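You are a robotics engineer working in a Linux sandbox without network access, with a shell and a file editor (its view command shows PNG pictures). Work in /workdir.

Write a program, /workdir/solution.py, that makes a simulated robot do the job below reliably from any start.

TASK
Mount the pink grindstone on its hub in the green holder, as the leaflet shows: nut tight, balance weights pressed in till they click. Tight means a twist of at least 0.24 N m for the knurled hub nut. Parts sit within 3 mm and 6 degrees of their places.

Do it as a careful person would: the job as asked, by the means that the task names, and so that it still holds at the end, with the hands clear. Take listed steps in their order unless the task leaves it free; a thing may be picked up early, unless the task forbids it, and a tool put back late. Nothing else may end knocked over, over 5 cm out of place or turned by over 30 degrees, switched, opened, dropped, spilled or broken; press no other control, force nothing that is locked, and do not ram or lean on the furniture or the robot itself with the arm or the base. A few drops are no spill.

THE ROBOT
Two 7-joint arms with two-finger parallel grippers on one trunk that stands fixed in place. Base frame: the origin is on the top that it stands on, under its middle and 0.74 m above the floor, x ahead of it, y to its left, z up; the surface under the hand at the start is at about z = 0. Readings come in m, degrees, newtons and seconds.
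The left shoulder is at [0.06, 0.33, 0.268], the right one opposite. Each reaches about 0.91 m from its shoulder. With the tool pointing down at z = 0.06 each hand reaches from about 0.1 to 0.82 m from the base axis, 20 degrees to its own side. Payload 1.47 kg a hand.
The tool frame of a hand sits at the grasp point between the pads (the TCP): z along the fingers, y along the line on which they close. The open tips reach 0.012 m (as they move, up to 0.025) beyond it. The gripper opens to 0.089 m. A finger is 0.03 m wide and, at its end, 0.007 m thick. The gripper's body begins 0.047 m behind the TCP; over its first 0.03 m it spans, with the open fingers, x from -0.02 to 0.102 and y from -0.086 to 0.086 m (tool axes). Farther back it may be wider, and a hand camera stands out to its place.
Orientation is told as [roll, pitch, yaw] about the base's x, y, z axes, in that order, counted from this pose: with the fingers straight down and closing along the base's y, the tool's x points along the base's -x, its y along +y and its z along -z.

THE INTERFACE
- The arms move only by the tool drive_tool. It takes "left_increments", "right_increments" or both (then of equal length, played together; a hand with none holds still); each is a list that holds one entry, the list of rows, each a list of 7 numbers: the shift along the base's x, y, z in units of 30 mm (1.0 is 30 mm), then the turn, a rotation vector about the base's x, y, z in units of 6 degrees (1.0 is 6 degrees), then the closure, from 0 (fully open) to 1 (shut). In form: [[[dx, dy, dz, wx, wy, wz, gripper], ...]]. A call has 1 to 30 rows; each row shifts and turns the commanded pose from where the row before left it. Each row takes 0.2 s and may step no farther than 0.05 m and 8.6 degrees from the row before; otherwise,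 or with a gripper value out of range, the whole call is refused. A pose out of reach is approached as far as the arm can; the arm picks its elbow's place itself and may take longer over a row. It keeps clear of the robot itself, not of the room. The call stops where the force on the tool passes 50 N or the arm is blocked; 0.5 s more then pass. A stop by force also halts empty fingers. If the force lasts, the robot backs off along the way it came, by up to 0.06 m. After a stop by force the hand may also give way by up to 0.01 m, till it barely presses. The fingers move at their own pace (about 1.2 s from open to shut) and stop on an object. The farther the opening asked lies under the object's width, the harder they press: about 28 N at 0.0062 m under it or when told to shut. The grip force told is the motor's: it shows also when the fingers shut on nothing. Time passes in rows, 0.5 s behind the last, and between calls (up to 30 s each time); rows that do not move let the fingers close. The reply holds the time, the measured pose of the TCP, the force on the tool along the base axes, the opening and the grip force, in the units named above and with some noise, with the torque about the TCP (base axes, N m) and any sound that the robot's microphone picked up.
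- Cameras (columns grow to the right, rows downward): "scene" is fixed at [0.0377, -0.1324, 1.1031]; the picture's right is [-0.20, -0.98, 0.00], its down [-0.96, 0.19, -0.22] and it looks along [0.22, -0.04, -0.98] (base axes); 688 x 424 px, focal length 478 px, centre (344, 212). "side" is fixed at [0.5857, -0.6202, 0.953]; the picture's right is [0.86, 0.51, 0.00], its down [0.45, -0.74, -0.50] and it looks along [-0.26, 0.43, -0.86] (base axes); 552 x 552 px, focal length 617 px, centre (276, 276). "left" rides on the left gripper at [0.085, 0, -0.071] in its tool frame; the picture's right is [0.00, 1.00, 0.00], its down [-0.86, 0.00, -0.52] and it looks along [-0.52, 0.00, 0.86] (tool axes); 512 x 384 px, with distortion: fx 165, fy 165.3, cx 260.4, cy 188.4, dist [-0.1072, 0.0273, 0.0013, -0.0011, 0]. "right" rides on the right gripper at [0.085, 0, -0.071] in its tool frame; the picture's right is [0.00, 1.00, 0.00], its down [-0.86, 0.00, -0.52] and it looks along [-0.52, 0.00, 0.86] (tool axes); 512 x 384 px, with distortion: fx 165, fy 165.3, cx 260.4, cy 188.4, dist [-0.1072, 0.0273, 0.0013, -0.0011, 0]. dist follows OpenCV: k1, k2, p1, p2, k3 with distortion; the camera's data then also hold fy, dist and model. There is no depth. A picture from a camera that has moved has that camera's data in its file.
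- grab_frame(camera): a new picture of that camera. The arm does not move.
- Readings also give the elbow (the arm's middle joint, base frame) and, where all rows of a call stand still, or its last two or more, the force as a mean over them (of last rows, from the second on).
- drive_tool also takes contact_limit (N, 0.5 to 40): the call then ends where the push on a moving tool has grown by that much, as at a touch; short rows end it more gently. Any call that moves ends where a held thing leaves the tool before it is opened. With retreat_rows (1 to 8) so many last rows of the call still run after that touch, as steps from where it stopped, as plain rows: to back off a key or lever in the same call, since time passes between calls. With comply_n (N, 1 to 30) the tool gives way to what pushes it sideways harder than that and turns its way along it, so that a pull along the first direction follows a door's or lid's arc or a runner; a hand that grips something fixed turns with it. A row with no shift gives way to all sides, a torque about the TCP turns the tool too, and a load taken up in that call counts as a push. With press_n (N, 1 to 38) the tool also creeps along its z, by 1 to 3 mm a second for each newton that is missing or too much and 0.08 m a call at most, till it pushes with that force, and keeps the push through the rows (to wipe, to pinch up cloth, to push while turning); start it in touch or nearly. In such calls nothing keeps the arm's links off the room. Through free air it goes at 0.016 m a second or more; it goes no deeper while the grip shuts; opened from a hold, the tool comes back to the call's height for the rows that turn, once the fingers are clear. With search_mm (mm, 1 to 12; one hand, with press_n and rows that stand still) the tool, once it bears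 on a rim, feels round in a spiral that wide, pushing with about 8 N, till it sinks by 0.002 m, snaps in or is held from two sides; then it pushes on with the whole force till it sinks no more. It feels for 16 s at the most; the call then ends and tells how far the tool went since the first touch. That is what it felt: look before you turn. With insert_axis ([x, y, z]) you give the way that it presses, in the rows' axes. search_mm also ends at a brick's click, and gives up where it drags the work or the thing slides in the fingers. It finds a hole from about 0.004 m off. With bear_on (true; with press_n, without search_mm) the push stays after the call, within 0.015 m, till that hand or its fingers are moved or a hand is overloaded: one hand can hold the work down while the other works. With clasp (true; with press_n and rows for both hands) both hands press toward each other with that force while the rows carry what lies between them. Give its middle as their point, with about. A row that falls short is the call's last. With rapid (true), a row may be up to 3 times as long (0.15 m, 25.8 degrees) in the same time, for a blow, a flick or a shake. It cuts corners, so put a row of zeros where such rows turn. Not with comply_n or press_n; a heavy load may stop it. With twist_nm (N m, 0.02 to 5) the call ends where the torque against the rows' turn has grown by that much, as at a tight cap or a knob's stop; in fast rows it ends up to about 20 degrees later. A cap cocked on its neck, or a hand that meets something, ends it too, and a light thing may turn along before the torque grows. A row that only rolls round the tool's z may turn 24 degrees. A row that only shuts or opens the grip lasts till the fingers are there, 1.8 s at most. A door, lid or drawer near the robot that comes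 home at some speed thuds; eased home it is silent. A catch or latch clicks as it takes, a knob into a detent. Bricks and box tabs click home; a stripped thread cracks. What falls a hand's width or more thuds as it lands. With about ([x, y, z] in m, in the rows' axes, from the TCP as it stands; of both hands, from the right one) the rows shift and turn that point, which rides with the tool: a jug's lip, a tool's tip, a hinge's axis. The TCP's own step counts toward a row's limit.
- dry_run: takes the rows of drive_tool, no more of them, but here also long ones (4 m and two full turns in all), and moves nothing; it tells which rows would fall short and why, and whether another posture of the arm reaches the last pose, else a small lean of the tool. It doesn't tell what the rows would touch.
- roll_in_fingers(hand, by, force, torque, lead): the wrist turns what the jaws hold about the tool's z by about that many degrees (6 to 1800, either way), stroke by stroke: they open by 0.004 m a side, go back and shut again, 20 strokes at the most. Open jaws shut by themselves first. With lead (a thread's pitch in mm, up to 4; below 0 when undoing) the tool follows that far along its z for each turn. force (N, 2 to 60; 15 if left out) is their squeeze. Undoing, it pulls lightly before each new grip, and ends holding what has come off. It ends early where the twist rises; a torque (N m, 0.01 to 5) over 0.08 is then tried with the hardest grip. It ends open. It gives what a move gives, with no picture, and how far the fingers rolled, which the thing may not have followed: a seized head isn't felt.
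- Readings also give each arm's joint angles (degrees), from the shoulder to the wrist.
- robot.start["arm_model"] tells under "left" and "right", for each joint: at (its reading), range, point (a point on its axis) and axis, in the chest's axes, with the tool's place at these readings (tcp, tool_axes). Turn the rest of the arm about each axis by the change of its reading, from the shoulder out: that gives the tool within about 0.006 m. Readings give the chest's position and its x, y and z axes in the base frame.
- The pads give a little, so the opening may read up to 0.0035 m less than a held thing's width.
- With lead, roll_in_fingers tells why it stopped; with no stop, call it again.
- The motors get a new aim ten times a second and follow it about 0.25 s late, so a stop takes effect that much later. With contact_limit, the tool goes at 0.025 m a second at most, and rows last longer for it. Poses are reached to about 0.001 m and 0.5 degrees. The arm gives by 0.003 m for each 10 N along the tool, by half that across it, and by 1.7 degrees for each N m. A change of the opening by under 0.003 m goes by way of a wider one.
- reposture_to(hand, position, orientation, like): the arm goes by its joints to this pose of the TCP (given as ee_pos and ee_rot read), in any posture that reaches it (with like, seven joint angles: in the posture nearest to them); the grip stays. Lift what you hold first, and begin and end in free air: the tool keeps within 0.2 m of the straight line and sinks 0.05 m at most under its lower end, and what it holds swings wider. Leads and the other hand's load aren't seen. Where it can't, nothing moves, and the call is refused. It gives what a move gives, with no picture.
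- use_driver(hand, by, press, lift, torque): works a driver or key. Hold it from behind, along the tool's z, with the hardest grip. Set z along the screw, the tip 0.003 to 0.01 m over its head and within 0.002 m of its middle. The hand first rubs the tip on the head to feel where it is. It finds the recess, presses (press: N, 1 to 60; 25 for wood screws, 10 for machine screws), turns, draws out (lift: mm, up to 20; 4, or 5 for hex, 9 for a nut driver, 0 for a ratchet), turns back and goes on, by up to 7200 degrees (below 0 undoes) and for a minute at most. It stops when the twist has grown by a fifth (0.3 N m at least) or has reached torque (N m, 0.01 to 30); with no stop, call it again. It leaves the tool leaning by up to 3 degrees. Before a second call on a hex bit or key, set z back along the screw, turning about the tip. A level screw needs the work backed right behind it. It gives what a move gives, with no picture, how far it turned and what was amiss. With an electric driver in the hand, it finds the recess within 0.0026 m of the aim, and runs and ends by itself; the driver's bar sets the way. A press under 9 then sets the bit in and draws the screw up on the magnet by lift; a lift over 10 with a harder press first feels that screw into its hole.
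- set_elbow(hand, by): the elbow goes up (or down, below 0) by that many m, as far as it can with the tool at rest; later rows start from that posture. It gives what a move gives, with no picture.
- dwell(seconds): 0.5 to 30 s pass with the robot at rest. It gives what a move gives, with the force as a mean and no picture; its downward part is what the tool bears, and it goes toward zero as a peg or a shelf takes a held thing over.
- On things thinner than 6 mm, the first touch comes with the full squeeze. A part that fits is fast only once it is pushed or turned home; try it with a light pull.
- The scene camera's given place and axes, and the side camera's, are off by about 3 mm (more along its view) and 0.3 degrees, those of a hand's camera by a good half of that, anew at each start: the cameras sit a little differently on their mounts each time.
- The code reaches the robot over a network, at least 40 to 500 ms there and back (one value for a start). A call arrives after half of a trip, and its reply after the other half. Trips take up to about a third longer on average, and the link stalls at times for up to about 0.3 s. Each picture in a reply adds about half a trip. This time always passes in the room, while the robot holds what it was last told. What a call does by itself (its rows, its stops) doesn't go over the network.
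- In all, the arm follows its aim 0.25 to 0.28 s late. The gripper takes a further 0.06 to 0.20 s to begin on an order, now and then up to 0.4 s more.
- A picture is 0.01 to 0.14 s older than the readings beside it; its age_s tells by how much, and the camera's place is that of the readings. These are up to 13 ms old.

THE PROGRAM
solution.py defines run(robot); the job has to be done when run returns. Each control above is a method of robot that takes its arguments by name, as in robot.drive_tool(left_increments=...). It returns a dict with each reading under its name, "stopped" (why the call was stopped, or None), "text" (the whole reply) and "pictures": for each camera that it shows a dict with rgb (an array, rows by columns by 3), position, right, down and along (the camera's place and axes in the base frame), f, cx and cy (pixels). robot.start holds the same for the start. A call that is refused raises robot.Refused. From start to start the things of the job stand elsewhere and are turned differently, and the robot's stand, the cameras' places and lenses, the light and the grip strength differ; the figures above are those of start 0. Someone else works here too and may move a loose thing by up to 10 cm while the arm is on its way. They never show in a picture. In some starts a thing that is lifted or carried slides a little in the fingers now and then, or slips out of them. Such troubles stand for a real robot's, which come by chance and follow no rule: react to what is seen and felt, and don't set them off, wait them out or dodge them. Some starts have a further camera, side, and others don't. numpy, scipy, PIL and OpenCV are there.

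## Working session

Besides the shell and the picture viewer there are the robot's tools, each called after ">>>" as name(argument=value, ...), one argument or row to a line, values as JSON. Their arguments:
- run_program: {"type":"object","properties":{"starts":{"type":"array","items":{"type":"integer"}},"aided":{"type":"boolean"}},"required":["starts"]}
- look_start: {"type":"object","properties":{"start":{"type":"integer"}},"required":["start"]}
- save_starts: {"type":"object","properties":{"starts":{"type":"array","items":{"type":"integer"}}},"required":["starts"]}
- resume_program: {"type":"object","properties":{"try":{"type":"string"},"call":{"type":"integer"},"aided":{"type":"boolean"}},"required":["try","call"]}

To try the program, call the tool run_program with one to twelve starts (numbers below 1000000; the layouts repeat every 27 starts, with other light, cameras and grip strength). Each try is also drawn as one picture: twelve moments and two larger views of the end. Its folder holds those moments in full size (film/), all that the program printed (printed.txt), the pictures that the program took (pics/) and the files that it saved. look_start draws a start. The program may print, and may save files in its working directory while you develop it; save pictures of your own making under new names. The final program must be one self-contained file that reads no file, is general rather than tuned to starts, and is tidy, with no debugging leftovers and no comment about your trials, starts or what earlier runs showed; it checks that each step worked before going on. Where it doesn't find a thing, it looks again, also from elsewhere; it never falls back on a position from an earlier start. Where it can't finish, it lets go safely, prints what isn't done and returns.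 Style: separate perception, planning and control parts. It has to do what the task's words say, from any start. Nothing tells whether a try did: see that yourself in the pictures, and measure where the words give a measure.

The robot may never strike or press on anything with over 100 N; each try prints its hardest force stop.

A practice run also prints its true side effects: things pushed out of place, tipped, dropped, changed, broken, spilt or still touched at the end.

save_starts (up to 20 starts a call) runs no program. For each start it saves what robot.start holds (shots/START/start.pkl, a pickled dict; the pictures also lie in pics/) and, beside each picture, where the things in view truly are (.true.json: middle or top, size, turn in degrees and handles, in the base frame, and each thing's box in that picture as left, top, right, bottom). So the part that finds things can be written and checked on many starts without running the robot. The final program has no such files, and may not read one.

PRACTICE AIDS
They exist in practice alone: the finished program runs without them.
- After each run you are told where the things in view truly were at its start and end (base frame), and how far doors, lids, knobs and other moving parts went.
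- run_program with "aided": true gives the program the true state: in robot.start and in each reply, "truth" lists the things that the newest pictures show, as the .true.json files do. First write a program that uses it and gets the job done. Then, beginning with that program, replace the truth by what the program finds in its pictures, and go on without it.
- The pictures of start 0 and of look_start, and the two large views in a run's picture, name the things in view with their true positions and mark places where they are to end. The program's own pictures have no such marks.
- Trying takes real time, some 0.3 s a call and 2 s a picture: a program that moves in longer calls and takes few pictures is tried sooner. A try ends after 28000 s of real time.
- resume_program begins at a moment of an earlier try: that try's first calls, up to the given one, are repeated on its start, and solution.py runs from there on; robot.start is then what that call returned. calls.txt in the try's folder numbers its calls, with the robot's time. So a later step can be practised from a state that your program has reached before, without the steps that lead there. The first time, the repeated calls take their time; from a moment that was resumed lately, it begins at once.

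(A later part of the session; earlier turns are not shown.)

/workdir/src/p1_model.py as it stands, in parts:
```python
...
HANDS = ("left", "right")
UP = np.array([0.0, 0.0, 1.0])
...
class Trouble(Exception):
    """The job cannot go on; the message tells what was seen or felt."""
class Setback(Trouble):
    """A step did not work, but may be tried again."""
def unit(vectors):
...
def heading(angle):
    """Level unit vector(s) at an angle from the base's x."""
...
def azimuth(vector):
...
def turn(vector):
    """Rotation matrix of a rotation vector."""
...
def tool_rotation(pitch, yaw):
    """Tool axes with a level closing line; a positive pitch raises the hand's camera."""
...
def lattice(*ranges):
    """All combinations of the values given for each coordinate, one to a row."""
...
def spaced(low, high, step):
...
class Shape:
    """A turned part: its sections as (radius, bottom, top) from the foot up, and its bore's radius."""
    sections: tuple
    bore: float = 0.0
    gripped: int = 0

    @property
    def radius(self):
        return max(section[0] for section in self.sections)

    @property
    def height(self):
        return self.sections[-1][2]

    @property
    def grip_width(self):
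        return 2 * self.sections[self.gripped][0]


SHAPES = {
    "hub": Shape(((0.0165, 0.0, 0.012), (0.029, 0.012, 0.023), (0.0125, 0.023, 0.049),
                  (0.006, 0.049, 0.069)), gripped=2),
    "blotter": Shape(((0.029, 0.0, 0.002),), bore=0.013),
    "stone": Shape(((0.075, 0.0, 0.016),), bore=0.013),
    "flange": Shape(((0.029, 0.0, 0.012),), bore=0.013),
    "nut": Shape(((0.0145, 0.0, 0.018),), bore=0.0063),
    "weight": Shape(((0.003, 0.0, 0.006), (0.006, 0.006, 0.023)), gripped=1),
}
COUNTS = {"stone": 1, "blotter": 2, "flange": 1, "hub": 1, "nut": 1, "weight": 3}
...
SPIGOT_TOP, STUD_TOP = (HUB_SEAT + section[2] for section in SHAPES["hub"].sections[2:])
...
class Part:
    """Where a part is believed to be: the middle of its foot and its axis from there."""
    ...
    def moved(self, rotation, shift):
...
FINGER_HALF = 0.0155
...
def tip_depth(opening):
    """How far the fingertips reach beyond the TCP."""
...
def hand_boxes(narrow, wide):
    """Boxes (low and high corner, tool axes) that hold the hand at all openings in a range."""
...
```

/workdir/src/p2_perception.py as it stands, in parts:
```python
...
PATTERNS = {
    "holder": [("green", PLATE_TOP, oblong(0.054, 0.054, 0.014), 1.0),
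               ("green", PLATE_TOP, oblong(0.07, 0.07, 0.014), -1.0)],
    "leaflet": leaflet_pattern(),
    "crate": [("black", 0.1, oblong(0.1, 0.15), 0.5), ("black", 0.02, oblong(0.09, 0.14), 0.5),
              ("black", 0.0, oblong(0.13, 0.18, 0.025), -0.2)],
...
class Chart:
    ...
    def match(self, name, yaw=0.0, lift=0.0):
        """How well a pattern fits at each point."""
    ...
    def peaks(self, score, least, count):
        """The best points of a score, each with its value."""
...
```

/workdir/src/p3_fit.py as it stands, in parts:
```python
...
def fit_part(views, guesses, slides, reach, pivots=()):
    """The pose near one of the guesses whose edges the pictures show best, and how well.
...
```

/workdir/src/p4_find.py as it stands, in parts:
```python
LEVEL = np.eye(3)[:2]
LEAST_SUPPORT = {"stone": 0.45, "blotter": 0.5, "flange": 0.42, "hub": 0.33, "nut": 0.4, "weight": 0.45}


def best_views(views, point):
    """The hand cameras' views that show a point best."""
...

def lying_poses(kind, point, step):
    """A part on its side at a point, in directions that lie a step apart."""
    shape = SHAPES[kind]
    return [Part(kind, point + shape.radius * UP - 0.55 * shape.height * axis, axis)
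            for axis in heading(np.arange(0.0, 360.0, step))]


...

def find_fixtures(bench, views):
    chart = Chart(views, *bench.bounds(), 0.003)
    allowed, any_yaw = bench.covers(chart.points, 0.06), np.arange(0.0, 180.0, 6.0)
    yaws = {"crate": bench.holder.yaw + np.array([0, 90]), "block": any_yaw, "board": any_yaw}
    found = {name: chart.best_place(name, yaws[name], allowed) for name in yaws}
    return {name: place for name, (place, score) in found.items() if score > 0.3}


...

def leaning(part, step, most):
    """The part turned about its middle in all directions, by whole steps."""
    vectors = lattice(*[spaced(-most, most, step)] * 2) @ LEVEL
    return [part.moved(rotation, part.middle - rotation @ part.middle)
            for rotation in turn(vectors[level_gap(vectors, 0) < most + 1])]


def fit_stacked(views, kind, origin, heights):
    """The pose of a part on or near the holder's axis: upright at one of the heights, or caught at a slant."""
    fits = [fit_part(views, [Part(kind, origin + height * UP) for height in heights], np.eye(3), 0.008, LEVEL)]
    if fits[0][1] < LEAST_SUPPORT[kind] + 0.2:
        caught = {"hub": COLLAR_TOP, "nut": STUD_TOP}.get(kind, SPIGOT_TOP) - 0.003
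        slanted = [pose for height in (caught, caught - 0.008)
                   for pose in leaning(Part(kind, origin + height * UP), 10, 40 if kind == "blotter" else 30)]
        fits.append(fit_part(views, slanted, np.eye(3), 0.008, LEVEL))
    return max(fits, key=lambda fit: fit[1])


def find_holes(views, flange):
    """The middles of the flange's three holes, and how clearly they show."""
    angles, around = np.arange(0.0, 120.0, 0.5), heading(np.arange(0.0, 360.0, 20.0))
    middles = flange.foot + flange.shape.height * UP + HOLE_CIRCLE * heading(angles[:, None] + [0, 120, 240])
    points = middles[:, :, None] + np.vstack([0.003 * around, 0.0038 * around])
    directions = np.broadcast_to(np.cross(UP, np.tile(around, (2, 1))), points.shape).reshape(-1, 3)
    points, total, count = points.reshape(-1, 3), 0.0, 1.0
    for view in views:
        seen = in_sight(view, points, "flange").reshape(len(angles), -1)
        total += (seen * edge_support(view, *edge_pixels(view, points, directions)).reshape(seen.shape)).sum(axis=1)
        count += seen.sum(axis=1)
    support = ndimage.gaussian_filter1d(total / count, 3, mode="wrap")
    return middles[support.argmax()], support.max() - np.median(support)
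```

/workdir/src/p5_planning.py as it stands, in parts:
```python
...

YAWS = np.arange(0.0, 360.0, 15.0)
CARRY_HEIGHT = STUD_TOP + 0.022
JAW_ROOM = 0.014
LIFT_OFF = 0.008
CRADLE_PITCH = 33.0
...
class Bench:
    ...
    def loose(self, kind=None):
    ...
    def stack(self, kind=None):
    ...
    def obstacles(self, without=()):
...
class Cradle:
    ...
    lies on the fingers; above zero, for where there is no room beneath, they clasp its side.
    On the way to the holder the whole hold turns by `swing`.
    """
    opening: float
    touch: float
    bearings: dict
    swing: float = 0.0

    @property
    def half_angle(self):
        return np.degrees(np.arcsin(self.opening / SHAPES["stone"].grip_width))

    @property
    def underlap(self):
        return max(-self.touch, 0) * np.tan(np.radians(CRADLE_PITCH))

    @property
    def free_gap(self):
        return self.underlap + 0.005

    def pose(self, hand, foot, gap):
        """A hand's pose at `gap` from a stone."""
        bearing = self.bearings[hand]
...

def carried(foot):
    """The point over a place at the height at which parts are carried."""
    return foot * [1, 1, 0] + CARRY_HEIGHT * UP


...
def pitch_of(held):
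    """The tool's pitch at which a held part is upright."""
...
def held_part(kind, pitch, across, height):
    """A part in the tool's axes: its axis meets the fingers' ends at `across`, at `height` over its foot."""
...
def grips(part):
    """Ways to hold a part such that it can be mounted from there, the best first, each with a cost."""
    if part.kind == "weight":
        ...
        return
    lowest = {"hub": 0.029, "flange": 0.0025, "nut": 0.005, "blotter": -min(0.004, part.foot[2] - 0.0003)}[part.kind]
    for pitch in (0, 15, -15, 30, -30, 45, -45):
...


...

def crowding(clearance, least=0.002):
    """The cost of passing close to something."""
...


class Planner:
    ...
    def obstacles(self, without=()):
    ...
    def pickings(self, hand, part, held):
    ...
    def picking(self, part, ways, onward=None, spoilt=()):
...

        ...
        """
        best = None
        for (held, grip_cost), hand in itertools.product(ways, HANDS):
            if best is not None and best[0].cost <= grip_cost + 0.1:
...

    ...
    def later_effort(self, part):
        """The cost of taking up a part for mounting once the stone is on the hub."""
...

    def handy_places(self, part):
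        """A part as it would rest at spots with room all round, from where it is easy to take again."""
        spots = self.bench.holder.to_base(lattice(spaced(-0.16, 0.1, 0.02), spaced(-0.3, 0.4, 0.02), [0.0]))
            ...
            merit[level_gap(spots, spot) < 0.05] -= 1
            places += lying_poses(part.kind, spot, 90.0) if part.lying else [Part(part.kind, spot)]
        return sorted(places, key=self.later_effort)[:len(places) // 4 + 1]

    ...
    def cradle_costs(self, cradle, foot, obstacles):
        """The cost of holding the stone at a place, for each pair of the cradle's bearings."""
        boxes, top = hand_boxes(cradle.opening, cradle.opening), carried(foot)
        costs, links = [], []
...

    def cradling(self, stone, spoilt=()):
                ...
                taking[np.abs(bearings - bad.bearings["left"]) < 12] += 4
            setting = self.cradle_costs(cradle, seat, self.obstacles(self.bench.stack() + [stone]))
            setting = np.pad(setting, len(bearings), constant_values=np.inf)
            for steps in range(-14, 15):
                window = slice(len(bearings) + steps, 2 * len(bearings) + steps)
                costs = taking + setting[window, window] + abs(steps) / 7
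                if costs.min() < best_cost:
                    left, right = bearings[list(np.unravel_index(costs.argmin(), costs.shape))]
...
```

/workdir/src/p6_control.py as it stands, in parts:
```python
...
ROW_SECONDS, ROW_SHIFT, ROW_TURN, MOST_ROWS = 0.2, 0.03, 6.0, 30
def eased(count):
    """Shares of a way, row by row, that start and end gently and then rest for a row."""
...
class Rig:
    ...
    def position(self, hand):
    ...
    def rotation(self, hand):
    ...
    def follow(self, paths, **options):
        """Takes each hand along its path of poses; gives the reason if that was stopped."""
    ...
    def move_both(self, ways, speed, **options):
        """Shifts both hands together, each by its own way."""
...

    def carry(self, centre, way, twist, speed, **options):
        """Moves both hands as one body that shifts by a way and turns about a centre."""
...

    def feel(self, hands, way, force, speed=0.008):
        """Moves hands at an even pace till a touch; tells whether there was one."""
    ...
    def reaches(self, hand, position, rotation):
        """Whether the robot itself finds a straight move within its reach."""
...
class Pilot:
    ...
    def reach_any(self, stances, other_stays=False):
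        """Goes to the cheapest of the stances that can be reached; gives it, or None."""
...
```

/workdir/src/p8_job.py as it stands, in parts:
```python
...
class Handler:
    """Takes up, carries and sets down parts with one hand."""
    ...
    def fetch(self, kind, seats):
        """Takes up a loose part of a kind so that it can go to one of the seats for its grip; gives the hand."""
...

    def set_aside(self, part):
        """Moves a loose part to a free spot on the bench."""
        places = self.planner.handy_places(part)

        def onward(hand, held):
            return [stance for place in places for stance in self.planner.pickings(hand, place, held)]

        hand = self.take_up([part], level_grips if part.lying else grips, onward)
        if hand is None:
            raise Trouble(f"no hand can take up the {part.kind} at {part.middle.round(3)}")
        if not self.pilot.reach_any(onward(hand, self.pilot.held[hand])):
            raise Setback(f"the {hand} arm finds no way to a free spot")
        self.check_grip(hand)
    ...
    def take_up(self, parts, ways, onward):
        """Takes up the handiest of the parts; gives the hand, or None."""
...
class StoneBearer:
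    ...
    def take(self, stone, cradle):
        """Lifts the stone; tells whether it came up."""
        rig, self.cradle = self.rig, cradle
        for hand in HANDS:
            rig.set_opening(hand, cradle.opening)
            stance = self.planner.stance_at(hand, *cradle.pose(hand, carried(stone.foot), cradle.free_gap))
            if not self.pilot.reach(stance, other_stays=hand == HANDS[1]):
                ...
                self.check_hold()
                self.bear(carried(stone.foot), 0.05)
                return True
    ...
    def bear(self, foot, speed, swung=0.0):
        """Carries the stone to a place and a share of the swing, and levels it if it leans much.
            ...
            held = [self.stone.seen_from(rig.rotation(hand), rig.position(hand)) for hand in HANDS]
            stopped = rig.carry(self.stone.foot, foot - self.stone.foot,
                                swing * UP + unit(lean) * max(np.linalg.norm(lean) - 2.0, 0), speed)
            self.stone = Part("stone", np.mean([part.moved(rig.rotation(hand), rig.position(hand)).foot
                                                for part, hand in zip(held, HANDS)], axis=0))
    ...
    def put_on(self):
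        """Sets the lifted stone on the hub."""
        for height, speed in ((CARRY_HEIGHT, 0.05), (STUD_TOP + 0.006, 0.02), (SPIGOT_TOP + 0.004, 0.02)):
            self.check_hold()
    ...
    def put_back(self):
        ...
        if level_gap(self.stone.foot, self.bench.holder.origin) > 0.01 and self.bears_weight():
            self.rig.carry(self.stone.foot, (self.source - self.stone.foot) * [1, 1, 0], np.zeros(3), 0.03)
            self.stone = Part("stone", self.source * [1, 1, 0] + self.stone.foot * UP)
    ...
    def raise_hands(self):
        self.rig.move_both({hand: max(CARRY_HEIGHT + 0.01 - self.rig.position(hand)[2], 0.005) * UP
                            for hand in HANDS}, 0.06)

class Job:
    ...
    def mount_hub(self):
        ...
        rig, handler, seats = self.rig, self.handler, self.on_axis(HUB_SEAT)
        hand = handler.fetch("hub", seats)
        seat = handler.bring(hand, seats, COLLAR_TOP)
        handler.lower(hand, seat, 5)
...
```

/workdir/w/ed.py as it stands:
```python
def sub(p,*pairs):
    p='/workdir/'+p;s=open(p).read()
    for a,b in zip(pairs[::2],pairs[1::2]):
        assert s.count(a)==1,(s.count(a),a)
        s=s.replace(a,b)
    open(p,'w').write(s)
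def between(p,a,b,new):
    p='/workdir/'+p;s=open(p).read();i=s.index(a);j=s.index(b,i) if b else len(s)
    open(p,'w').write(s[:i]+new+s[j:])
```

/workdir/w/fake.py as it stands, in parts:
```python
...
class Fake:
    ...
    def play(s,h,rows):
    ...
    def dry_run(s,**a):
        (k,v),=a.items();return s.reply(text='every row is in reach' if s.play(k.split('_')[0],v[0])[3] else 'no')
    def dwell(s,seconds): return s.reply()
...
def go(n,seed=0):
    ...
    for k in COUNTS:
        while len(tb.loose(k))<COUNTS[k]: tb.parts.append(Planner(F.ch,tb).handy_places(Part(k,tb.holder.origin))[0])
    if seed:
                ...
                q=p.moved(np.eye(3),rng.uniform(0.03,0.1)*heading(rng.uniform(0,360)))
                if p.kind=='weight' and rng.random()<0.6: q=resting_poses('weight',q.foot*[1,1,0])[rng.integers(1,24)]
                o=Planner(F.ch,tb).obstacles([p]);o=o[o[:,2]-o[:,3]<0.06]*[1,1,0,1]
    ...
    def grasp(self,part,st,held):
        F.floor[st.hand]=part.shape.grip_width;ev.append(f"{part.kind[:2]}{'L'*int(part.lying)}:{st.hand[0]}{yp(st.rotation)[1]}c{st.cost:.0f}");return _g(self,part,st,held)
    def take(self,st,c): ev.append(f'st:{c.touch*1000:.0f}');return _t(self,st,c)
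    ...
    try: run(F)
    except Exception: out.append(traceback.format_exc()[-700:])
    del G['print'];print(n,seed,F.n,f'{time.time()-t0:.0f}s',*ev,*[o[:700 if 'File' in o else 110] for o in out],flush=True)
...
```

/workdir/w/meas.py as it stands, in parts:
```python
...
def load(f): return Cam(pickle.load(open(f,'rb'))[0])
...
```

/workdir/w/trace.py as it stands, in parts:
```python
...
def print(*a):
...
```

```bash
cd /workdir/w; cat > e.py <<'E'
from ed import *
sub('src/p1_model.py',
'''    """A turned part: its sections as (radius, bottom, top) from the foot up, and its bore's radius."""
    sections: tuple
    bore: float = 0.0
    gripped: int = 0
''','''    """A turned part: its sections as (radius, bottom, top) from the foot up, and its bore's radius.

    `gripped` is the section that the fingers hold; `toppled` are the leans at which it rests if it falls over.
    """
    sections: tuple
    bore: float = 0.0
    gripped: int = 0
    toppled: tuple = ()
''',
'''        return 2 * self.sections[self.gripped][0]
''','''        return 2 * self.sections[self.gripped][0]

    def rest_height(self, lean):
        """How high the middle of the foot is over the lowest point."""
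        sine, cosine = np.sin(np.radians(lean)), np.cos(np.radians(lean))
        return max(radius * sine - height * cosine for radius, *ends in self.sections for height in ends)
''',
'(0.006, 0.049, 0.069)), gripped=2)','(0.006, 0.049, 0.069)), gripped=2, toppled=(35, 90, 116))',
'bore=0.0063)','bore=0.0063, toppled=(90,))',
'0.023)), gripped=1)','0.023)), gripped=1, toppled=(90,))',
'''    @property
    def frame(self):''','''    @property
    def ground(self):
        """The height of its lowest point."""
        return self.foot[2] - self.shape.rest_height(self.lean)

    @property
    def frame(self):''')
between('src/p4_find.py','def lying_poses','def find_fixtures','''def leaning(part, step, most):
    """The part as it is, and turned about its middle in all directions by whole steps."""
    vectors = sorted(lattice(*[spaced(-most, most, step)] * 2) @ LEVEL, key=np.linalg.norm)
    rotations = turn([vector for vector in vectors if np.linalg.norm(vector) < most + 1])
    return [part.moved(rotation, part.middle - rotation @ part.middle) for rotation in rotations]


def resting_poses(kind, point, lean, step=15.0):
    """A part that rests with a lean and its middle over a point, in directions that lie a step apart."""
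    shape = SHAPES[kind]
    axes = turn(lean * heading(np.arange(0.0, 360.0, step if lean else 360.0))) @ UP
    return [Part(kind, point + shape.rest_height(lean) * UP - shape.height / 2 * axis * [1, 1, 0], axis)
            for axis in axes]


def fit_resting(views, poses, reach):
    """The pose, near the given ones and on their level, that the pictures show; and how clearly."""
    views = best_views(views, poses[0].middle)
    return fit_part(views, poses, LEVEL, reach, [UP]) if views else (poses[0], 0.0)


def fit_fallen(views, kind, point):
    """The pose of a part that has toppled near a point, or else lies there aslant on something; and how clearly."""
    shape, views = SHAPES[kind], best_views(views, point)
    if shape.toppled:
        poses = [pose for lean in shape.toppled for pose in resting_poses(kind, point, lean)]
        return fit_resting(views, poses, 0.007 + 0.15 * shape.height)
    poses = [pose for height in (0.003, 0.011, 0.019, 0.027)
             for pose in leaning(Part(kind, point * [1, 1, 0] + height * UP), 13, 39) if -0.004 < pose.ground]
    return fit_part(views, poses, np.eye(3), 0.01, LEVEL) if len(views) > 1 else (poses[0], 0.0)


def find_parts(chart, kind, height, allowed):
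    """The parts of a kind that rest at a height, each after a measure of how sure that is."""
    score = np.max([chart.match(name, lift=height) for name in (kind, "lying " + kind) if name in PATTERNS], axis=0)
    found, least = [], LEAST_SUPPORT[kind]
    for point, value in chart.peaks(np.where(allowed, score, -1), 0.2, COUNTS[kind] + 3):
        part, support = fit_resting(chart.views, [Part(kind, point + height * UP)], 0.009)
        if support < SURE_SUPPORT[kind]:
            fallen, more = fit_fallen(chart.views, kind, point + height * UP)
            part, support = (fallen, more - 0.05) if more - 0.05 > support else (part, support)
        if support > least:
            found.append((support + 0.3 * value, part))
    return found


''')
between('src/p4_find.py','def leaning(part, step, most):\n    """The part turned','def fit_stacked','')
sub('src/p4_find.py','''"nut": 0.4, "weight": 0.45}
''','''"nut": 0.4, "weight": 0.45}
SURE_SUPPORT = {"stone": 0.6, "blotter": 0.76, "flange": 0.65, "hub": 0.55, "nut": 0.62, "weight": 0.8}
''','fits[0][1] < LEAST_SUPPORT[kind] + 0.2','fits[0][1] < SURE_SUPPORT[kind]')

between('src/p5_planning.py','    lowest = {"hub"','def crowding','''    if part.kind == "nut" and part.lying:
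        yield from ((held_part("nut", pitch, 0.0, 0.004), 0) for pitch in (45, -45, 35, -35))
        return
    lowest = {"hub": 0.029, "flange": 0.0025, "nut": 0.005, "blotter": -min(0.004, part.foot[2] - 0.0003)}[part.kind]
    for pitch in PITCHES:
        across = -0.009 * np.clip(pitch / 30, -1, 1)
        height = lowest + (FINGER_HALF - abs(across)) * np.sin(np.radians(abs(pitch)))
        yield held_part(part.kind, pitch, across, height), (pitch / 25) ** 2


def bench_grips(part, lean):
    """Ways to hold a toppled part, only to set it down elsewhere with the given lean."""
    shape, across = part.shape, spaced(-0.009, 0.009, 0.003)[:, None]
    _, bottom, top = shape.sections[shape.gripped]
    middle = (bottom + top) / 2
    # The fingers' corners stay over the bench in both poses, and over the hub's own flange.
    floors = [(rest, shape.rest_height(rest) + middle * np.cos(np.radians(rest))) for rest in (part.lean, lean)]
    leans, rooms = np.transpose(floors + [(0.0, middle - bottom - 0.002)] * (part.kind == "hub"))
    for slant, side in itertools.product(PITCHES, (1, -1)):
        pitch = side * ((part.lean + lean) / 2 + slant)
        tilts = np.radians(pitch - side * leans)
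        sinks = FINGER_HALF * np.abs(np.sin(tilts)) + across * np.sin(tilts)
        depths = np.minimum(((rooms - 0.0015 - sinks) / np.cos(tilts)).min(axis=1), 0.008)
        best, axis = np.argmax(depths - 0.1 * np.abs(across[:, 0])), tool_rotation(pitch, 0.0).T @ UP
        if depths[best] > -0.15 * (top - bottom) and np.cos(tilts).min() > 0.3:
            gripped = np.array([across[best, 0], 0.0, tip_depth(shape.grip_width) - depths[best]])
            yield Part(part.kind, gripped - middle * axis, axis), (slant / 25) ** 2


def pick_rotations(part, held):
    """Tool axes with which a part that lies as it does comes to be held in the given way."""
    yaws = YAWS if part.lean < 10 else azimuth(part.axis) + np.array([0.0, 180.0, 15.0, 195.0, -15.0, 165.0])
    return part.frame @ tool_rotation(pitch_of(held), yaws[:2] if part.lying else yaws)


''')
sub('src/p5_planning.py',
'''    def handy_places(self, part):
        """A part as it would rest at spots''','''    def handy_places(self, part, lean):
        """A part as it would rest with a lean at spots''',
'places += lying_poses(part.kind, spot, 90.0) if part.lying else [Part(part.kind, spot)]','places += resting_poses(part.kind, spot, lean, 90.0)',
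'''def carried(foot):
    """The point over a place at the height at which parts are carried."""
    return foot * [1, 1, 0] + CARRY_HEIGHT * UP''','''def carried(foot, height=CARRY_HEIGHT):
    """The point over a place at the height at which parts are carried."""
    return foot * [1, 1, 0] + height * UP''',
'CARRY_HEIGHT = STUD_TOP + 0.022\n','CARRY_HEIGHT = STUD_TOP + 0.022\nCRADLE_HEIGHT = STUD_TOP + 0.038\n',
'hand_boxes(cradle.opening, cradle.opening), carried(foot)','hand_boxes(cradle.opening, cradle.opening), carried(foot, CRADLE_HEIGHT)',
'''            setting = self.cradle_costs(cradle, seat, self.obstacles(self.bench.stack() + [stone]))
            setting = np.pad(setting, len(bearings), constant_values=np.inf)
            for steps in range(-14, 15):
                window = slice(len(bearings) + steps, 2 * len(bearings) + steps)
                costs = taking + setting[window, window] + abs(steps) / 7
''','''            passing, setting = (
                np.pad(self.cradle_costs(cradle, foot, self.obstacles(self.bench.stack() + [stone])), len(bearings),
                       constant_values=np.inf) for foot in (carried((stone.foot + seat) / 2, CRADLE_HEIGHT), seat))
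            for steps in range(-14, 15):
                half, whole = (slice(len(bearings) + lag, 2 * len(bearings) + lag) for lag in (steps // 2, steps))
                costs = taking + 0.1 * passing[half, half] + setting[whole, whole] + abs(steps) / 7
''')
between('src/p6_control.py','    def carry(self','    def feel(self','''    def carrying(self, centre, way, twist, speed):
        """The paths on which both hands move as one body that shifts by a way and turns about a centre."""
        shares = eased(int(max(np.linalg.norm(way) / (speed * ROW_SECONDS), np.linalg.norm(twist) / 2.5)) + 2)
        turns, centres = turn(np.outer(shares, twist)), centre + np.outer(shares, way)
        return {hand: (centres + turns @ (self.position(hand) - centre), turns @ self.rotation(hand)) for hand in HANDS}

''')
between('src/p8_job.py','    def set_aside','        if not self.pilot.reach_any(onward','''    def set_aside(self, part):
        """Moves a loose part to a free spot on the bench, and as nearly upright as can be."""
        def onward(hand, held):
            return [stance for place in places for stance in self.planner.pickings(hand, place, held)]

        for lean in (0, *part.shape.toppled) if part.lying else (0,):
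            places = self.planner.handy_places(part, lean)
            if hand := self.take_up([part], partial(bench_grips, lean=lean) if part.lying else grips, onward):
                break
        else:
            raise Trouble(f"no hand can take up the {part.kind} at {part.middle.round(3)}")
''')
sub('src/p8_job.py',
'cradle.pose(hand, carried(stone.foot), cradle.free_gap))','cradle.pose(hand, aloft, cradle.free_gap))',
'rig, self.cradle = self.rig, cradle\n','rig, self.cradle, aloft = self.rig, cradle, carried(stone.foot, CRADLE_HEIGHT)\n',
'self.bear(carried(stone.foot), 0.05)','self.bear(aloft, 0.05)',
'((CARRY_HEIGHT, 0.05), (STUD','((CRADLE_HEIGHT, 0.05), (STUD',
'{hand: max(CARRY_HEIGHT + 0.01 - self.rig.position(hand)[2], 0.005) * UP\n                            for hand in HANDS}, 0.06)','{hand: max(CRADLE_HEIGHT - self.rig.position(hand)[2], 0.005) * UP for hand in HANDS}, 0.06)',
'''            stopped = rig.carry(self.stone.foot, foot - self.stone.foot,
                                swing * UP + unit(lean) * max(np.linalg.norm(lean) - 2.0, 0), speed)
''','''            for levelling in (unit(lean) * max(np.linalg.norm(lean) - 2.0, 0), 0.0):
                paths = rig.carrying(self.stone.foot, foot - self.stone.foot, swing * UP + levelling, speed)
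                if all(rig.reaches(hand, places[-1], axes[-1]) for hand, (places, axes) in paths.items()):
                    break
            else:
                raise Setback("the arms cannot both reach the stone's next place")
            stopped = rig.follow(paths)
''',
'self.rig.carry(self.stone.foot, (self.source - self.stone.foot) * [1, 1, 0], np.zeros(3), 0.03)','self.rig.move_both(dict.fromkeys(HANDS, (self.source - self.stone.foot) * [1, 1, 0]), 0.03)',
'''        hand = handler.fetch("hub", seats)
''','''        if (hub := self.scout.loose("hub")[0]).lying:
            handler.set_aside(hub)
        hand = handler.fetch("hub", seats)
''')
sub('w/fake.py',"handy_places(Part(k,tb.holder.origin))","handy_places(Part(k,tb.holder.origin),0)",
"if p.kind=='weight' and rng.random()<0.6: q=resting_poses('weight',q.foot*[1,1,0])[rng.integers(1,24)]","if p.shape.toppled and rng.random()<0.6: q=resting_poses(p.kind,q.foot*[1,1,0],rng.choice(p.shape.toppled))[rng.integers(24)]",
"{'L'*int(part.lying)}","{round(part.lean) or ''}")
E
python3 e.py; time OMP_NUM_THREADS=1 python3 fake.py 1
```

```text
0 1 26 0s Traceback (most recent call last):
  File "/workdir/w/fake.py", line 67, in go
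    try: run(F)
         ~~~^^^
  File "<string>", line 2256, in run
  File "<string>", line 2070, in persist
  File "<string>", line 2132, in mount_hub
  File "<string>", line 1767, in fetch
  File "<string>", line 1800, in take_up
  File "<string>", line 1177, in picking
  File "<string>", line 1051, in grips
NameError: name 'PITCHES' is not defined

1 1 27 1s Traceback (most recent call last):
  File "/workdir/w/fake.py", line 67, in go
    try: run(F)
         ~~~^^^
  File "<string>", line 2256, in run
  File "<string>", line 2070, in persist
  File "<string>", line 2132, in mount_hub
  File "<string>", line 1767, in fetch
  File "<string>", line 1800, in take_up
  File "<string>", line 1177, in picking
  File "<string>", line 1051, in grips
NameError: name 'PITCHES' is not defined

2 1 27 0s Traceback (most recent call last):
  File "/workdir/w/fake.py", line 67, in go
    try: run(F)
         ~~~^^^
  File "<string>", line 2256, in run
  File "<string>", line 2070, in persist
  File "<string>", line 2132, in mount_hub
  File "<string>", line 1767, in fetch
  File "<string>", line 1800, in take_up
  File "<string>", line 1177, in picking
  File "<string>", line 1051, in grips
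NameError: name 'PITCHES' is not defined

3 1 27 1s Traceback (most recent call last):
  File "/workdir/w/fake.py", line 67, in go
    try: run(F)
         ~~~^^^
  File "<string>", line 2256, in run
  File "<string>", line 2070, in persist
  File "<string>", line 2132, in mount_hub
  File "<string>", line 1767, in fetch
  File "<string>", line 1800, in take_up
  File "<string>", line 1177, in picking
  File "<string>", line 1051, in grips
NameError: name 'PITCHES' is not defined

4 1 26 0s Traceback (most recent call last):
  File "/workdir/w/fake.py", line 67, in go
    try: run(F)
         ~~~^^^
  File "<string>", line 2256, in run
  File "<string>", line 2070, in persist
  File "<string>", line 2132, in mount_hub
  File "<string>", line 1767, in fetch
  File "<string>", line 1800, in take_up
  File "<string>", line 1177, in picking
  File "<string>", line 1051, in grips
NameError: name 'PITCHES' is not defined

5 1 26 0s Traceback (most recent call last):
  File "/workdir/w/fake.py", line 67, in go
    try: run(F)
         ~~~^^^
  File "<string>", line 2256, in run
  File "<string>", line 2070, in persist
  File "<string>", line 2131, in mount_hub
  File "<string>", line 1779, in set_aside
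  File "<string>", line 1216, in handy_places
  File "<string>", line 1201, in later_effort
  File "<string>", line 1177, in picking
  File "<string>", line 1051, in grips
NameError: name 'PITCHES' is not defined

6 1 27 1s Traceback (most recent call last):
  File "/workdir/w/fake.py", line 67, in go
    try: run(F)
         ~~~^^^
  File "<string>", line 2256, in run
  File "<string>", line 2070, in persist
  File "<string>", line 2132, in mount_hub
  File "<string>", line 1767, in fetch
  File "<string>", line 1800, in take_up
  File "<string>", line 1177, in picking
  File "<string>", line 1051, in grips
NameError: name 'PITCHES' is not defined

7 1 27 1s Traceback (most recent call last):
  File "/workdir/w/fake.py", line 67, in go
    try: run(F)
         ~~~^^^
  File "<string>", line 2256, in run
  File "<string>", line 2070, in persist
  File "<string>", line 2132, in mount_hub
  File "<string>", line 1767, in fetch
  File "<string>", line 1800, in take_up
  File "<string>", line 1177, in picking
  File "<string>", line 1051, in grips
NameError: name 'PITCHES' is not defined

8 1 27 1s Traceback (most recent call last):
  File "/workdir/w/fake.py", line 67, in go
    try: run(F)
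         ~~~^^^
  File "<string>", line 2256, in run
  File "<string>", line 2070, in persist
  File "<string>", line 2131, in mount_hub
  File "<string>", line 1779, in set_aside
  File "<string>", line 1216, in handy_places
  File "<string>", line 1201, in later_effort
  File "<string>", line 1177, in picking
  File "<string>", line 1051, in grips
NameError: name 'PITCHES' is not defined

9 1 26 0s Traceback (most recent call last):
  File "/workdir/w/fake.py", line 67, in go
    try: run(F)
         ~~~^^^
  File "<string>", line 2256, in run
  File "<string>", line 2070, in persist
  File "<string>", line 2132, in mount_hub
  File "<string>", line 1767, in fetch
  File "<string>", line 1800, in take_up
  File "<string>", line 1177, in picking
  File "<string>", line 1051, in grips
NameError: name 'PITCHES' is not defined

10 1 27 1s Traceback (most recent call last):
  File "/workdir/w/fake.py", line 67, in go
    try: run(F)
         ~~~^^^
  File "<string>", line 2256, in run
  File "<string>", line 2070, in persist
  File "<string>", line 2131, in mount_hub
  File "<string>", line 1779, in set_aside
  File "<string>", line 1216, in handy_places
  File "<string>", line 1201, in later_effort
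  File "<string>", line 1177, in picking
  File "<string>", line 1051, in grips
NameError: name 'PITCHES' is not defined

11 1 26 0s Traceback (most recent call last):
  File "/workdir/w/fake.py", line 67, in go
    try: run(F)
         ~~~^^^
  File "<string>", line 2256, in run
  File "<string>", line 2070, in persist
  File "<string>", line 2131, in mount_hub
  File "<string>", line 1779, in set_aside
  File "<string>", line 1216, in handy_places
  File "<string>", line 1201, in later_effort
  File "<string>", line 1177, in picking
  File "<string>", line 1051, in grips
NameError: name 'PITCHES' is not defined

12 1 27 1s Traceback (most recent call last):
  File "/workdir/w/fake.py", line 67, in go
    try: run(F)
         ~~~^^^
  File "<string>", line 2256, in run
  File "<string>", line 2070, in persist
  File "<string>", line 2132, in mount_hub
  File "<string>", line 1767, in fetch
  File "<string>", line 1800, in take_up
  File "<string>", line 1177, in picking
  File "<string>", line 1051, in grips
NameError: name 'PITCHES' is not defined

13 1 27 1s Traceback (most recent call last):
  File "/workdir/w/fake.py", line 67, in go
    try: run(F)
         ~~~^^^
  File "<string>", line 2256, in run
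  File "<string>", line 2070, in persist
  File "<string>", line 2132, in mount_hub
  File "<string>", line 1767, in fetch
  File "<string>", line 1800, in take_up
  File "<string>", line 1177, in picking
  File "<string>", line 1051, in grips
NameError: name 'PITCHES' is not defined

15 1 26 0s Traceback (most recent call last):
  File "/workdir/w/fake.py", line 67, in go
    try: run(F)
         ~~~^^^
  File "<string>", line 2256, in run
  File "<string>", line 2070, in persist
  File "<string>", line 2131, in mount_hub
  File "<string>", line 1779, in set_aside
  File "<string>", line 1216, in handy_places
  File "<string>", line 1201, in later_effort
  File "<string>", line 1177, in picking
  File "<string>", line 1051, in grips
NameError: name 'PITCHES' is not defined

16 1 26 0s Traceback (most recent call last):
  File "/workdir/w/fake.py", line 67, in go
    try: run(F)
         ~~~^^^
  File "<string>", line 2256, in run
  File "<string>", line 2070, in persist
  File "<string>", line 2132, in mount_hub
  File "<string>", line 1767, in fetch
  File "<string>", line 1800, in take_up
  File "<string>", line 1177, in picking
  File "<string>", line 1051, in grips
NameError: name 'PITCHES' is not defined

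17 1 26 0s Traceback (most recent call last):
  File "/workdir/w/fake.py", line 67, in go
    try: run(F)
         ~~~^^^
  File "<string>", line 2256, in run
  File "<string>", line 2070, in persist
  File "<string>", line 2132, in mount_hub
  File "<string>", line 1767, in fetch
  File "<string>", line 1800, in take_up
  File "<string>", line 1177, in picking
  File "<string>", line 1051, in grips
NameError: name 'PITCHES' is not defined

18 1 26 0s Traceback (most recent call last):
  File "/workdir/w/fake.py", line 67, in go
    try: run(F)
         ~~~^^^
  File "<string>", line 2256, in run
  File "<string>", line 2070, in persist
  File "<string>", line 2132, in mount_hub
  File "<string>", line 1767, in fetch
  File "<string>", line 1800, in take_up
  File "<string>", line 1177, in picking
  File "<string>", line 1051, in grips
NameError: name 'PITCHES' is not defined

19 1 26 0s Traceback (most recent call last):
  File "/workdir/w/fake.py", line 67, in go
    try: run(F)
         ~~~^^^
  File "<string>", line 2256, in run
  File "<string>", line 2070, in persist
  File "<string>", line 2132, in mount_hub
  File "<string>", line 1767, in fetch
  File "<string>", line 1800, in take_up
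  File "<string>", line 1177, in picking
  File "<string>", line 1051, in grips
NameError: name 'PITCHES' is not defined

20 1 27 0s Traceback (most recent call last):
  File "/workdir/w/fake.py", line 67, in go
    try: run(F)
         ~~~^^^
  File "<string>", line 2256, in run
  File "<string>", line 2070, in persist
  File "<string>", line 2132, in mount_hub
  File "<string>", line 1767, in fetch
  File "<string>", line 1800, in take_up
  File "<string>", line 1177, in picking
  File "<string>", line 1051, in grips
NameError: name 'PITCHES' is not defined

21 1 27 0s Traceback (most recent call last):
  File "/workdir/w/fake.py", line 67, in go
    try: run(F)
         ~~~^^^
  File "<string>", line 2256, in run
  File "<string>", line 2070, in persist
  File "<string>", line 2132, in mount_hub
  File "<string>", line 1767, in fetch
  File "<string>", line 1800, in take_up
  File "<string>", line 1177, in picking
  File "<string>", line 1051, in grips
NameError: name 'PITCHES' is not defined

22 1 26 0s Traceback (most recent call last):
  File "/workdir/w/fake.py", line 67, in go
    try: run(F)
         ~~~^^^
  File "<string>", line 2256, in run
  File "<string>", line 2070, in persist
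  File "<string>", line 2132, in mount_hub
  File "<string>", line 1767, in fetch
  File "<string>", line 1800, in take_up
  File "<string>", line 1177, in picking
  File "<string>", line 1051, in grips
NameError: name 'PITCHES' is not defined

23 1 26 0s Traceback (most recent call last):
  File "/workdir/w/fake.py", line 67, in go
    try: run(F)
         ~~~^^^
  File "<string>", line 2256, in run
  File "<string>", line 2070, in persist
  File "<string>", line 2132, in mount_hub
  File "<string>", line 1767, in fetch
  File "<string>", line 1800, in take_up
  File "<string>", line 1177, in picking
  File "<string>", line 1051, in grips
NameError: name 'PITCHES' is not defined

24 1 26 0s Traceback (most recent call last):
  File "/workdir/w/fake.py", line 67, in go
    try: run(F)
         ~~~^^^
  File "<string>", line 2256, in run
  File "<string>", line 2070, in persist
  File "<string>", line 2132, in mount_hub
  File "<string>", line 1767, in fetch
  File "<string>", line 1800, in take_up
  File "<string>", line 1177, in picking
  File "<string>", line 1051, in grips
NameError: name 'PITCHES' is not defined

26 1 27 0s Traceback (most recent call last):
  File "/workdir/w/fake.py", line 67, in go
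    try: run(F)
         ~~~^^^
  File "<string>", line 2256, in run
  File "<string>", line 2070, in persist
  File "<string>", line 2132, in mount_hub
  File "<string>", line 1767, in fetch
  File "<string>", line 1800, in take_up
  File "<string>", line 1177, in picking
  File "<string>", line 1051, in grips
NameError: name 'PITCHES' is not defined

real	0m7.050s
user	0m13.044s
sys	0m0.447s
```

```bash
cd /workdir/w; cat > e.py <<'E'
from ed import *
sub('src/p5_planning.py','YAWS = np.arange(0.0, 360.0, 15.0)\n','YAWS = np.arange(0.0, 360.0, 15.0)\nPITCHES = (0, 15, -15, 30, -30, 45, -45)\n')
sub('w/fake.py',"out.append(traceback.format_exc()[-700:])","out.append('File'+' '.join(traceback.format_exc()[-150:].split()))")
E
python3 e.py; time OMP_NUM_THREADS=1 timeout 560 python3 fake.py 1 | cut -c1-330
```

```text
1 1 267 16s hu35:r35c0 bl:r0c1 st:-9 bl:r15c2 fl:l0c0 nu:l15c0 we90:l45c2 we:r0c0 we:l0c1
0 1 284 18s hu:l0c0 bl:l0c1 we:r-28c4 st:-9 ARMS-0.005 bl:r0c1 fl:r-15c0 nu90:r45c1 we:l0c0 we:l15c1 we:r-28c2 ARMS0.000
2 1 285 13s hu35:l35c0 bl:r0c1 nu90:r-30c2 st:-9 bl:r0c1 fl:r15c0 nu:l0c0 we:l0c0 we:l0c0 we:l0c0
4 1 288 14s hu:l-15c1 bl:r0c1 st:-9 bl:l0c1 fl:r0c0 nu:l0c0 we:r0c0 we:l-28c2 we90:r15c1 we90:r45c1 ARMS0.000 ('Setback: the weight first had to be moved to where there is more room.',)
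5 1 285 12s hu116:l55c2 hu35:r34c0 bl:r0c1 st:-9 ARMS-0.006 bl:r0c1 fl:l-15c0 nu:l0c0 we90:l45c1 we:l0c0 we:l0c0
3 1 328 37s hu35:l-34c0 bl:r0c1 st:7 bl:l0c1 fl:l0c0 nu:l15c0 we:r0c0 we90:l15c1 we90:r0c0 we90:l15c1 we90:r0c0 we90:l15c1 we90:r0c0 ('Setback: the weight first had to be moved to where there is more room.',) ('Setback: the weight first had to be moved to where there is more room.',) ('Setback: the weight first had to be moved t
6 1 269 11s hu35:r19c1 bl:r0c1 st:-9 bl:r0c1 fl:l0c0 nu:l15c0 we90:r45c2 we:r0c0 we:l-15c1
7 1 307 16s hu35:l35c0 bl:r0c1 st:-9 bl:l0c1 fl:r0c0 nu:l15c0 we:l0c0 we90:r0c0 we90:r45c1 we90:l0c1 we90:l55c2 ('Setback: the weight first had to be moved to where there is more room.',) ('Setback: the weight first had to be moved to where there is more room.',)
8 1 286 10s hu90:r45c1 hu:l0c0 bl:r0c1 st:-9 bl:r0c1 fl:r0c0 nu90:r45c2 we:l0c0 we:r0c0 we:l0c0
9 1 287 16s hu:l0c0 bl:r0c1 we90:l0c0 st:-9 bl:r0c1 fl:l0c0 nu:r0c0 we90:l45c1 we:l0c0 we:l0c0
10 1 283 13s hu116:l56c3 hu35:l34c0 bl:r0c1 st:-9 bl:r0c1 fl:r0c0 nu:l0c0 we:l0c0 we:l0c0 we:l15c2
11 1 287 9s hu90:r45c1 hu:l0c0 bl:l0c1 st:-9 ARMS0.009 bl:r0c1 fl:l15c1 nu:r0c0 we90:l45c1 we:l0c0 we:r0c0
12 1 292 16s hu:r-30c2 bl:l0c1 we90:r0c0 st:7 ARMS-0.006 bl:l0c1 fl:l0c0 nu90:l45c1 we90:r45c1 we90:r45c3 we:l0c0
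13 1 264 14s hu:l0c0 bl:r0c1 st:-9 bl:l0c1 fl:r0c0 nu:l0c0 we:r0c0 we:r-15c1 we:l-28c2 ("Setback: the arms cannot both reach the stone's next place.",)
15 1 328 21s hu90:r28c2 ARMS0.004 hu35:l34c0 bl:r0c1 we90:l0c0 we:l0c1 st:-9 bl:r0c1 fl:l0c0 nu:l15c1 we90:l45c1 we:l0c0 we:l0c0
16 1 341 24s hu:r15c0 bl:r0c1 nu90:r-30c2 st:-9 bl:r0c1 fl:l0c0 nu:r0c0 we90:r45c2 we:r-15c1 we90:r45c6 we90:r0c0 we90:r0c0 we90:l55c2 ('Setback: the weight first had to be moved to where there is more room.',) ('Setback: the weight first had to be moved to where there is more room.',) ('Setback: the weight first had to be moved
18 1 283 15s hu:l15c0 bl:l0c1 st:-9 bl:l0c1 fl:l15c1 nu:l0c0 we:r0c0 we:r0c0 we90:r45c8 we90:r45c2 ('Setback: the weight first had to be moved to where there is more room.',)
19 1 301 21s hu:l0c0 bl:r0c1 fl:l-30c2 we90:l15c1 st:-9 ARMS0.004 bl:r15c2 fl:l0c0 nu:r0c0 we90:r45c0 we90:r45c2 we:r-15c1 ("Setback: the arms cannot both reach the stone's next place.",)
17 1 353 46s hu35:l-4c2 bl:r0c1 st:-9 bl:r0c1 fl:l15c0 nu:l0c2 we:r0c0 we:r15c1 we90:l0c0 we90:l0c0 we90:l0c0 we90:l0c0 we90:l0c0 we90:l0c0 ('Setback: the weight first had to be moved to where there is more room.',) ('Setback: the weight first had to be moved to where there is more room.',) ('Setback: the weight first had to be 
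21 1 274 15s hu:l0c0 bl:r0c1 st:-9 bl:l0c1 fl:r-15c1 nu:l0c0 we90:r45c3 we:l0c0 we:l0c1
20 1 279 23s xtak hu:r15c1 bl:r0c1 st:-9 bl:r-15c2 xtak xtak fl:l-30c3 nu:l15c2 we90:l45c1 we90:r45c2 we:r-15c1
23 1 292 13s hu:l0c0 bl:r0c1 nu90:r0c1 st:-9 bl:r0c1 fl:l0c0 nu90:r45c0 we:r0c0 we:l0c0 we:r-15c1 ARMS-0.023
22 1 322 21s hu:r15c0 bl:l0c1 st:-9 ARMS0.007 bl:r0c1 fl:l0c0 nu90:l-15c2 nu90:r45c1 we:l0c0 we:l0c0 we90:l-15c1 we90:l0c0 we90:r45c3 ('Setback: the nut first had to be moved to where there is more room.',) ('Setback: the weight first had to be moved to where there is more room.',) ('Setback: the weight first had to be moved to 
26 1 267 9s hu35:l11c3 bl:r0c1 st:-9 bl:r0c1 fl:r-15c1 nu:l0c0 we90:r45c1 we:r0c0 we:l0c0
24 1 283 16s hu35:r34c0 bl:r0c1 nu90:r0c0 st:-5 bl:r0c1 fl:l0c1 nu90:l45c1 we:r0c0 we:r0c0 we:r-15c1
real	3m42.391s
user	7m18.926s
sys	0m0.855s
```

```bash
cd /workdir/w; cat > e.py <<'E'
from ed import *
sub('src/p5_planning.py','spaced(-0.009, 0.009, 0.003)[:, None]','spaced(-0.0105, 0.0105, 0.0015)[:, None]',
'depths[best] > -0.15 * (top - bottom)','depths[best] > -0.2 * (top - bottom)',
'gripped - middle * axis, axis), (slant / 25) ** 2','gripped - middle * axis, axis), (slant / 25) ** 2 - 400 * min(depths[best], 0)',
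'for (held, grip_cost), hand in itertools.product(ways, HANDS):','for (held, grip_cost), hand in itertools.product(sorted(ways, key=lambda way: way[1]), HANDS):',
'mounted from there, the best first, each','mounted from there, each')
sub('w/fake.py',"""(k,v),=a.items();return""","""(k,v),=a.items();h=k.split('_')[0];r=s.play(h,v[0])
        if not r[3]: s.notes.append(f'DRY{h}{s.q[h].round()}{r[2].round()}{r[0]}')
        return""")
E
python3 e.py; time OMP_NUM_THREADS=1 timeout 560 python3 fake.py 1 13 19 3 17 16 22| cut -c1-400; python3 -c "
import pickle;print(pickle.load(open('/workdir/shots/0/start.pkl','rb'))['arm_model']['left']['range'])"
```

```text
13 1 264 15s hu:l0c0 bl:r0c1 st:-9 DRYleft[ 59. -15. -12. 164. -44.  -2.  36.][  39.   -2.    7.  144. -138.   -7.  131.][ 0.28  -0.007  0.105] DRYleft[ 59. -15. -12. 164. -44.  -2.  36.][  39.   -2.    7.  144. -138.   -7.  131.][ 0.28  -0.007  0.105] bl:l0c1 fl:r0c0 nu:l0c0 we:r0c0 we:r-15c1 we:l-28c2 ("Setback: the arms cannot both reach the stone's next place.",)
19 1 301 22s hu:l0c0 bl:r0c1 fl:l-30c2 we90:l15c1 st:-9 ARMS0.004 DRYleft[ 60.  -0.   3. 151. -17.  -4.  15.][ 86.   6. -24. 151. -22. -11.  20.][ 0.254 -0.11   0.101] DRYleft[ 60.  -0.   3. 151. -17.  -4.  15.][ 86.   6. -24. 151. -22. -11.  20.][ 0.254 -0.11   0.101] bl:r15c2 fl:l0c0 nu:r0c0 we90:r45c0 we90:r45c2 we:r-15c1 ("Setback: the arms cannot both reach the stone's next place.",)
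3 1 328 38s hu35:l-34c0 bl:r0c1 st:7 bl:l0c1 fl:l0c0 nu:l15c0 we:r0c0 we90:l15c1 we90:r0c0 we90:l15c1 we90:r0c0 we90:l15c1 we90:r0c0 ('Setback: the weight first had to be moved to where there is more room.',) ('Setback: the weight first had to be moved to where there is more room.',) ('Setback: the weight first had to be moved to where there is more room.',) ('Setback: the weight first had to be m
17 1 353 46s hu35:l-4c2 bl:r0c1 st:-9 bl:r0c1 fl:l15c0 nu:l0c2 we:r0c0 we:r15c1 we90:l0c0 we90:l0c0 we90:l0c0 we90:l0c0 we90:l0c0 we90:l0c0 ('Setback: the weight first had to be moved to where there is more room.',) ('Setback: the weight first had to be moved to where there is more room.',) ('Setback: the weight first had to be moved to where there is more room.',) ('Setback: the weight first had 
16 1 341 24s hu:r15c0 bl:r0c1 nu90:r-30c2 st:-9 bl:r0c1 fl:l0c0 nu:r0c0 we90:r45c2 we:r-15c1 we90:r45c7 we90:r0c0 we90:r0c0 we90:l55c2 ('Setback: the weight first had to be moved to where there is more room.',) ('Setback: the weight first had to be moved to where there is more room.',) ('Setback: the weight first had to be moved to where there is more room.',)
22 1 322 23s hu:r15c0 bl:l0c1 st:-9 ARMS0.007 bl:r0c1 fl:l0c0 nu90:l-15c2 nu90:r45c1 we:l0c0 we:l0c0 we90:l-15c2 we90:l0c0 we90:r45c3 ('Setback: the nut first had to be moved to where there is more room.',) ('Setback: the weight first had to be moved to where there is more room.',) ('Setback: the weight first had to be moved to where there is more room.',)
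[[-175.0, 175.0], [-116.0, 118.0], [-175.0, 175.0], [-3.0, 181.0], [-175.0, 175.0], [-95.0, 178.0], [-175.0, 175.0]]
real	1m32.364s
user	2m48.766s
sys	0m0.394s
```

```bash
cd /workdir/w; cat > t.py <<'E'
from off import *
for k,a,b in (('weight',90,0),('nut',90,0),('hub',116,0),('hub',116,35),('hub',90,0)):
    p=resting_poses(k,np.array([.3,0,0]),a)[0]
    print(k,a,b,[(round(pitch_of(h)),(h.middle*1000).round(1).tolist(),round(c,1)) for h,c in bench_grips(p,b)][::2])
E
python3 t.py
```

```text
weight 90 0 [(45, [3.9, 0.0, 30.2], np.float64(1.3)), (30, [9.0, 0.0, 27.5], 0.4)]
nut 90 0 [(45, [-4.5, 0.0, 26.3], np.float64(0.6)), (60, [-7.5, 0.0, 23.6], 0.4), (30, [0.0, 0.0, 25.6], np.float64(0.7))]
hub 116 0 [(58, [-7.3, 0.0, 24.5], 0.0)]
hub 116 35 [(60, [-7.3, 0.0, 23.6], 0.4), (46, [-4.1, 0.0, 25.1], 1.4)]
hub 90 0 [(45, [-11.6, 0.0, 17.9], 0.0), (60, [-11.8, 0.0, 17.6], 0.4), (30, [-11.2, 0.0, 18.2], 0.4)]
```

```bash
cd /workdir/w; cat > t.py <<'E'
import fake
from fake import *
_s=Handler.set_aside
def sa(self,part):
    P=self.planner;print('part',part,P.later_effort(part))
    for lean in (0,90):
        pl=P.handy_places(part,lean);print(lean,[(p.foot,p.axis.round(),round(P.later_effort(p),1)) for p in pl])
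        if lean==0:
          for held,c in bench_grips(part,lean):
            print(round(pitch_of(held)),[(len(P.pickings(h,part,held)),sum(len(P.pickings(h,p,held)) for p in pl)) for h in HANDS])
    sa.n+=1
    if sa.n>1: raise Trouble('x')
    _s(self,part)
sa.n=0
Handler.set_aside=sa
go(17,1)
E
OMP_NUM_THREADS=1 python3 t.py | cut -c1-420
```

```text
part Part(kind='weight', foot=array([ 0.223, -0.019,  0.006]), axis=array([ 0., -1.,  0.]), mounted=False) inf
0 [(array([ 0.187, -0.12 ,  0.   ]), array([0., 0., 1.]), np.float64(0.0)), (array([ 0.158, -0.063,  0.   ]), array([0., 0., 1.]), np.float64(0.0))]
45 [(0, 10), (0, 9)]
-45 [(0, 0), (0, 0)]
30 [(0, 20), (0, 16)]
-30 [(0, 13), (0, 16)]
90 [(array([ 0.147, -0.063,  0.006]), array([ 1., -0.,  0.]), np.float64(0.3)), (array([ 0.187, -0.216,  0.006]), array([0., 1., 0.]), np.float64(1.0)), (array([ 0.198, -0.12 ,  0.006]), array([-1.,  0.,  0.]), np.float64(1.5)), (array([ 0.187, -0.131,  0.006]), array([0., 1., 0.]), np.float64(1.6)), (array([ 0.215, -0.052,  0.006]), array([ 0., -1.,  0.]), inf)]
part Part(kind='weight', foot=array([ 0.215, -0.052,  0.006]), axis=array([-0., -1.,  0.]), mounted=False) inf
0 [(array([ 0.187, -0.12 ,  0.   ]), array([0., 0., 1.]), np.float64(0.0)), (array([ 0.158, -0.063,  0.   ]), array([0., 0., 1.]), np.float64(0.1))]
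45 [(0, 10), (0, 9)]
-45 [(0, 0), (0, 0)]
30 [(0, 20), (0, 16)]
-30 [(0, 13), (0, 16)]
90 [(array([ 0.147, -0.063,  0.006]), array([ 1., -0.,  0.]), np.float64(0.3)), (array([ 0.187, -0.216,  0.006]), array([0., 1., 0.]), np.float64(1.0)), (array([ 0.198, -0.12 ,  0.006]), array([-1.,  0.,  0.]), np.float64(1.5)), (array([ 0.187, -0.131,  0.006]), array([0., 1., 0.]), np.float64(1.7)), (array([ 0.215, -0.052,  0.006]), array([ 0., -1.,  0.]), inf)]
17 1 263 31s hu35:l-4c2 bl:r0c1 st:-9 bl:r0c1 fl:l15c0 nu:l0c2 we:r0c0 we:r15c1 we90:l0c0 ('Setback: the weight first had to be moved to where there is more room.',) ('Stopped: x. Not done: third weight in.',)
```

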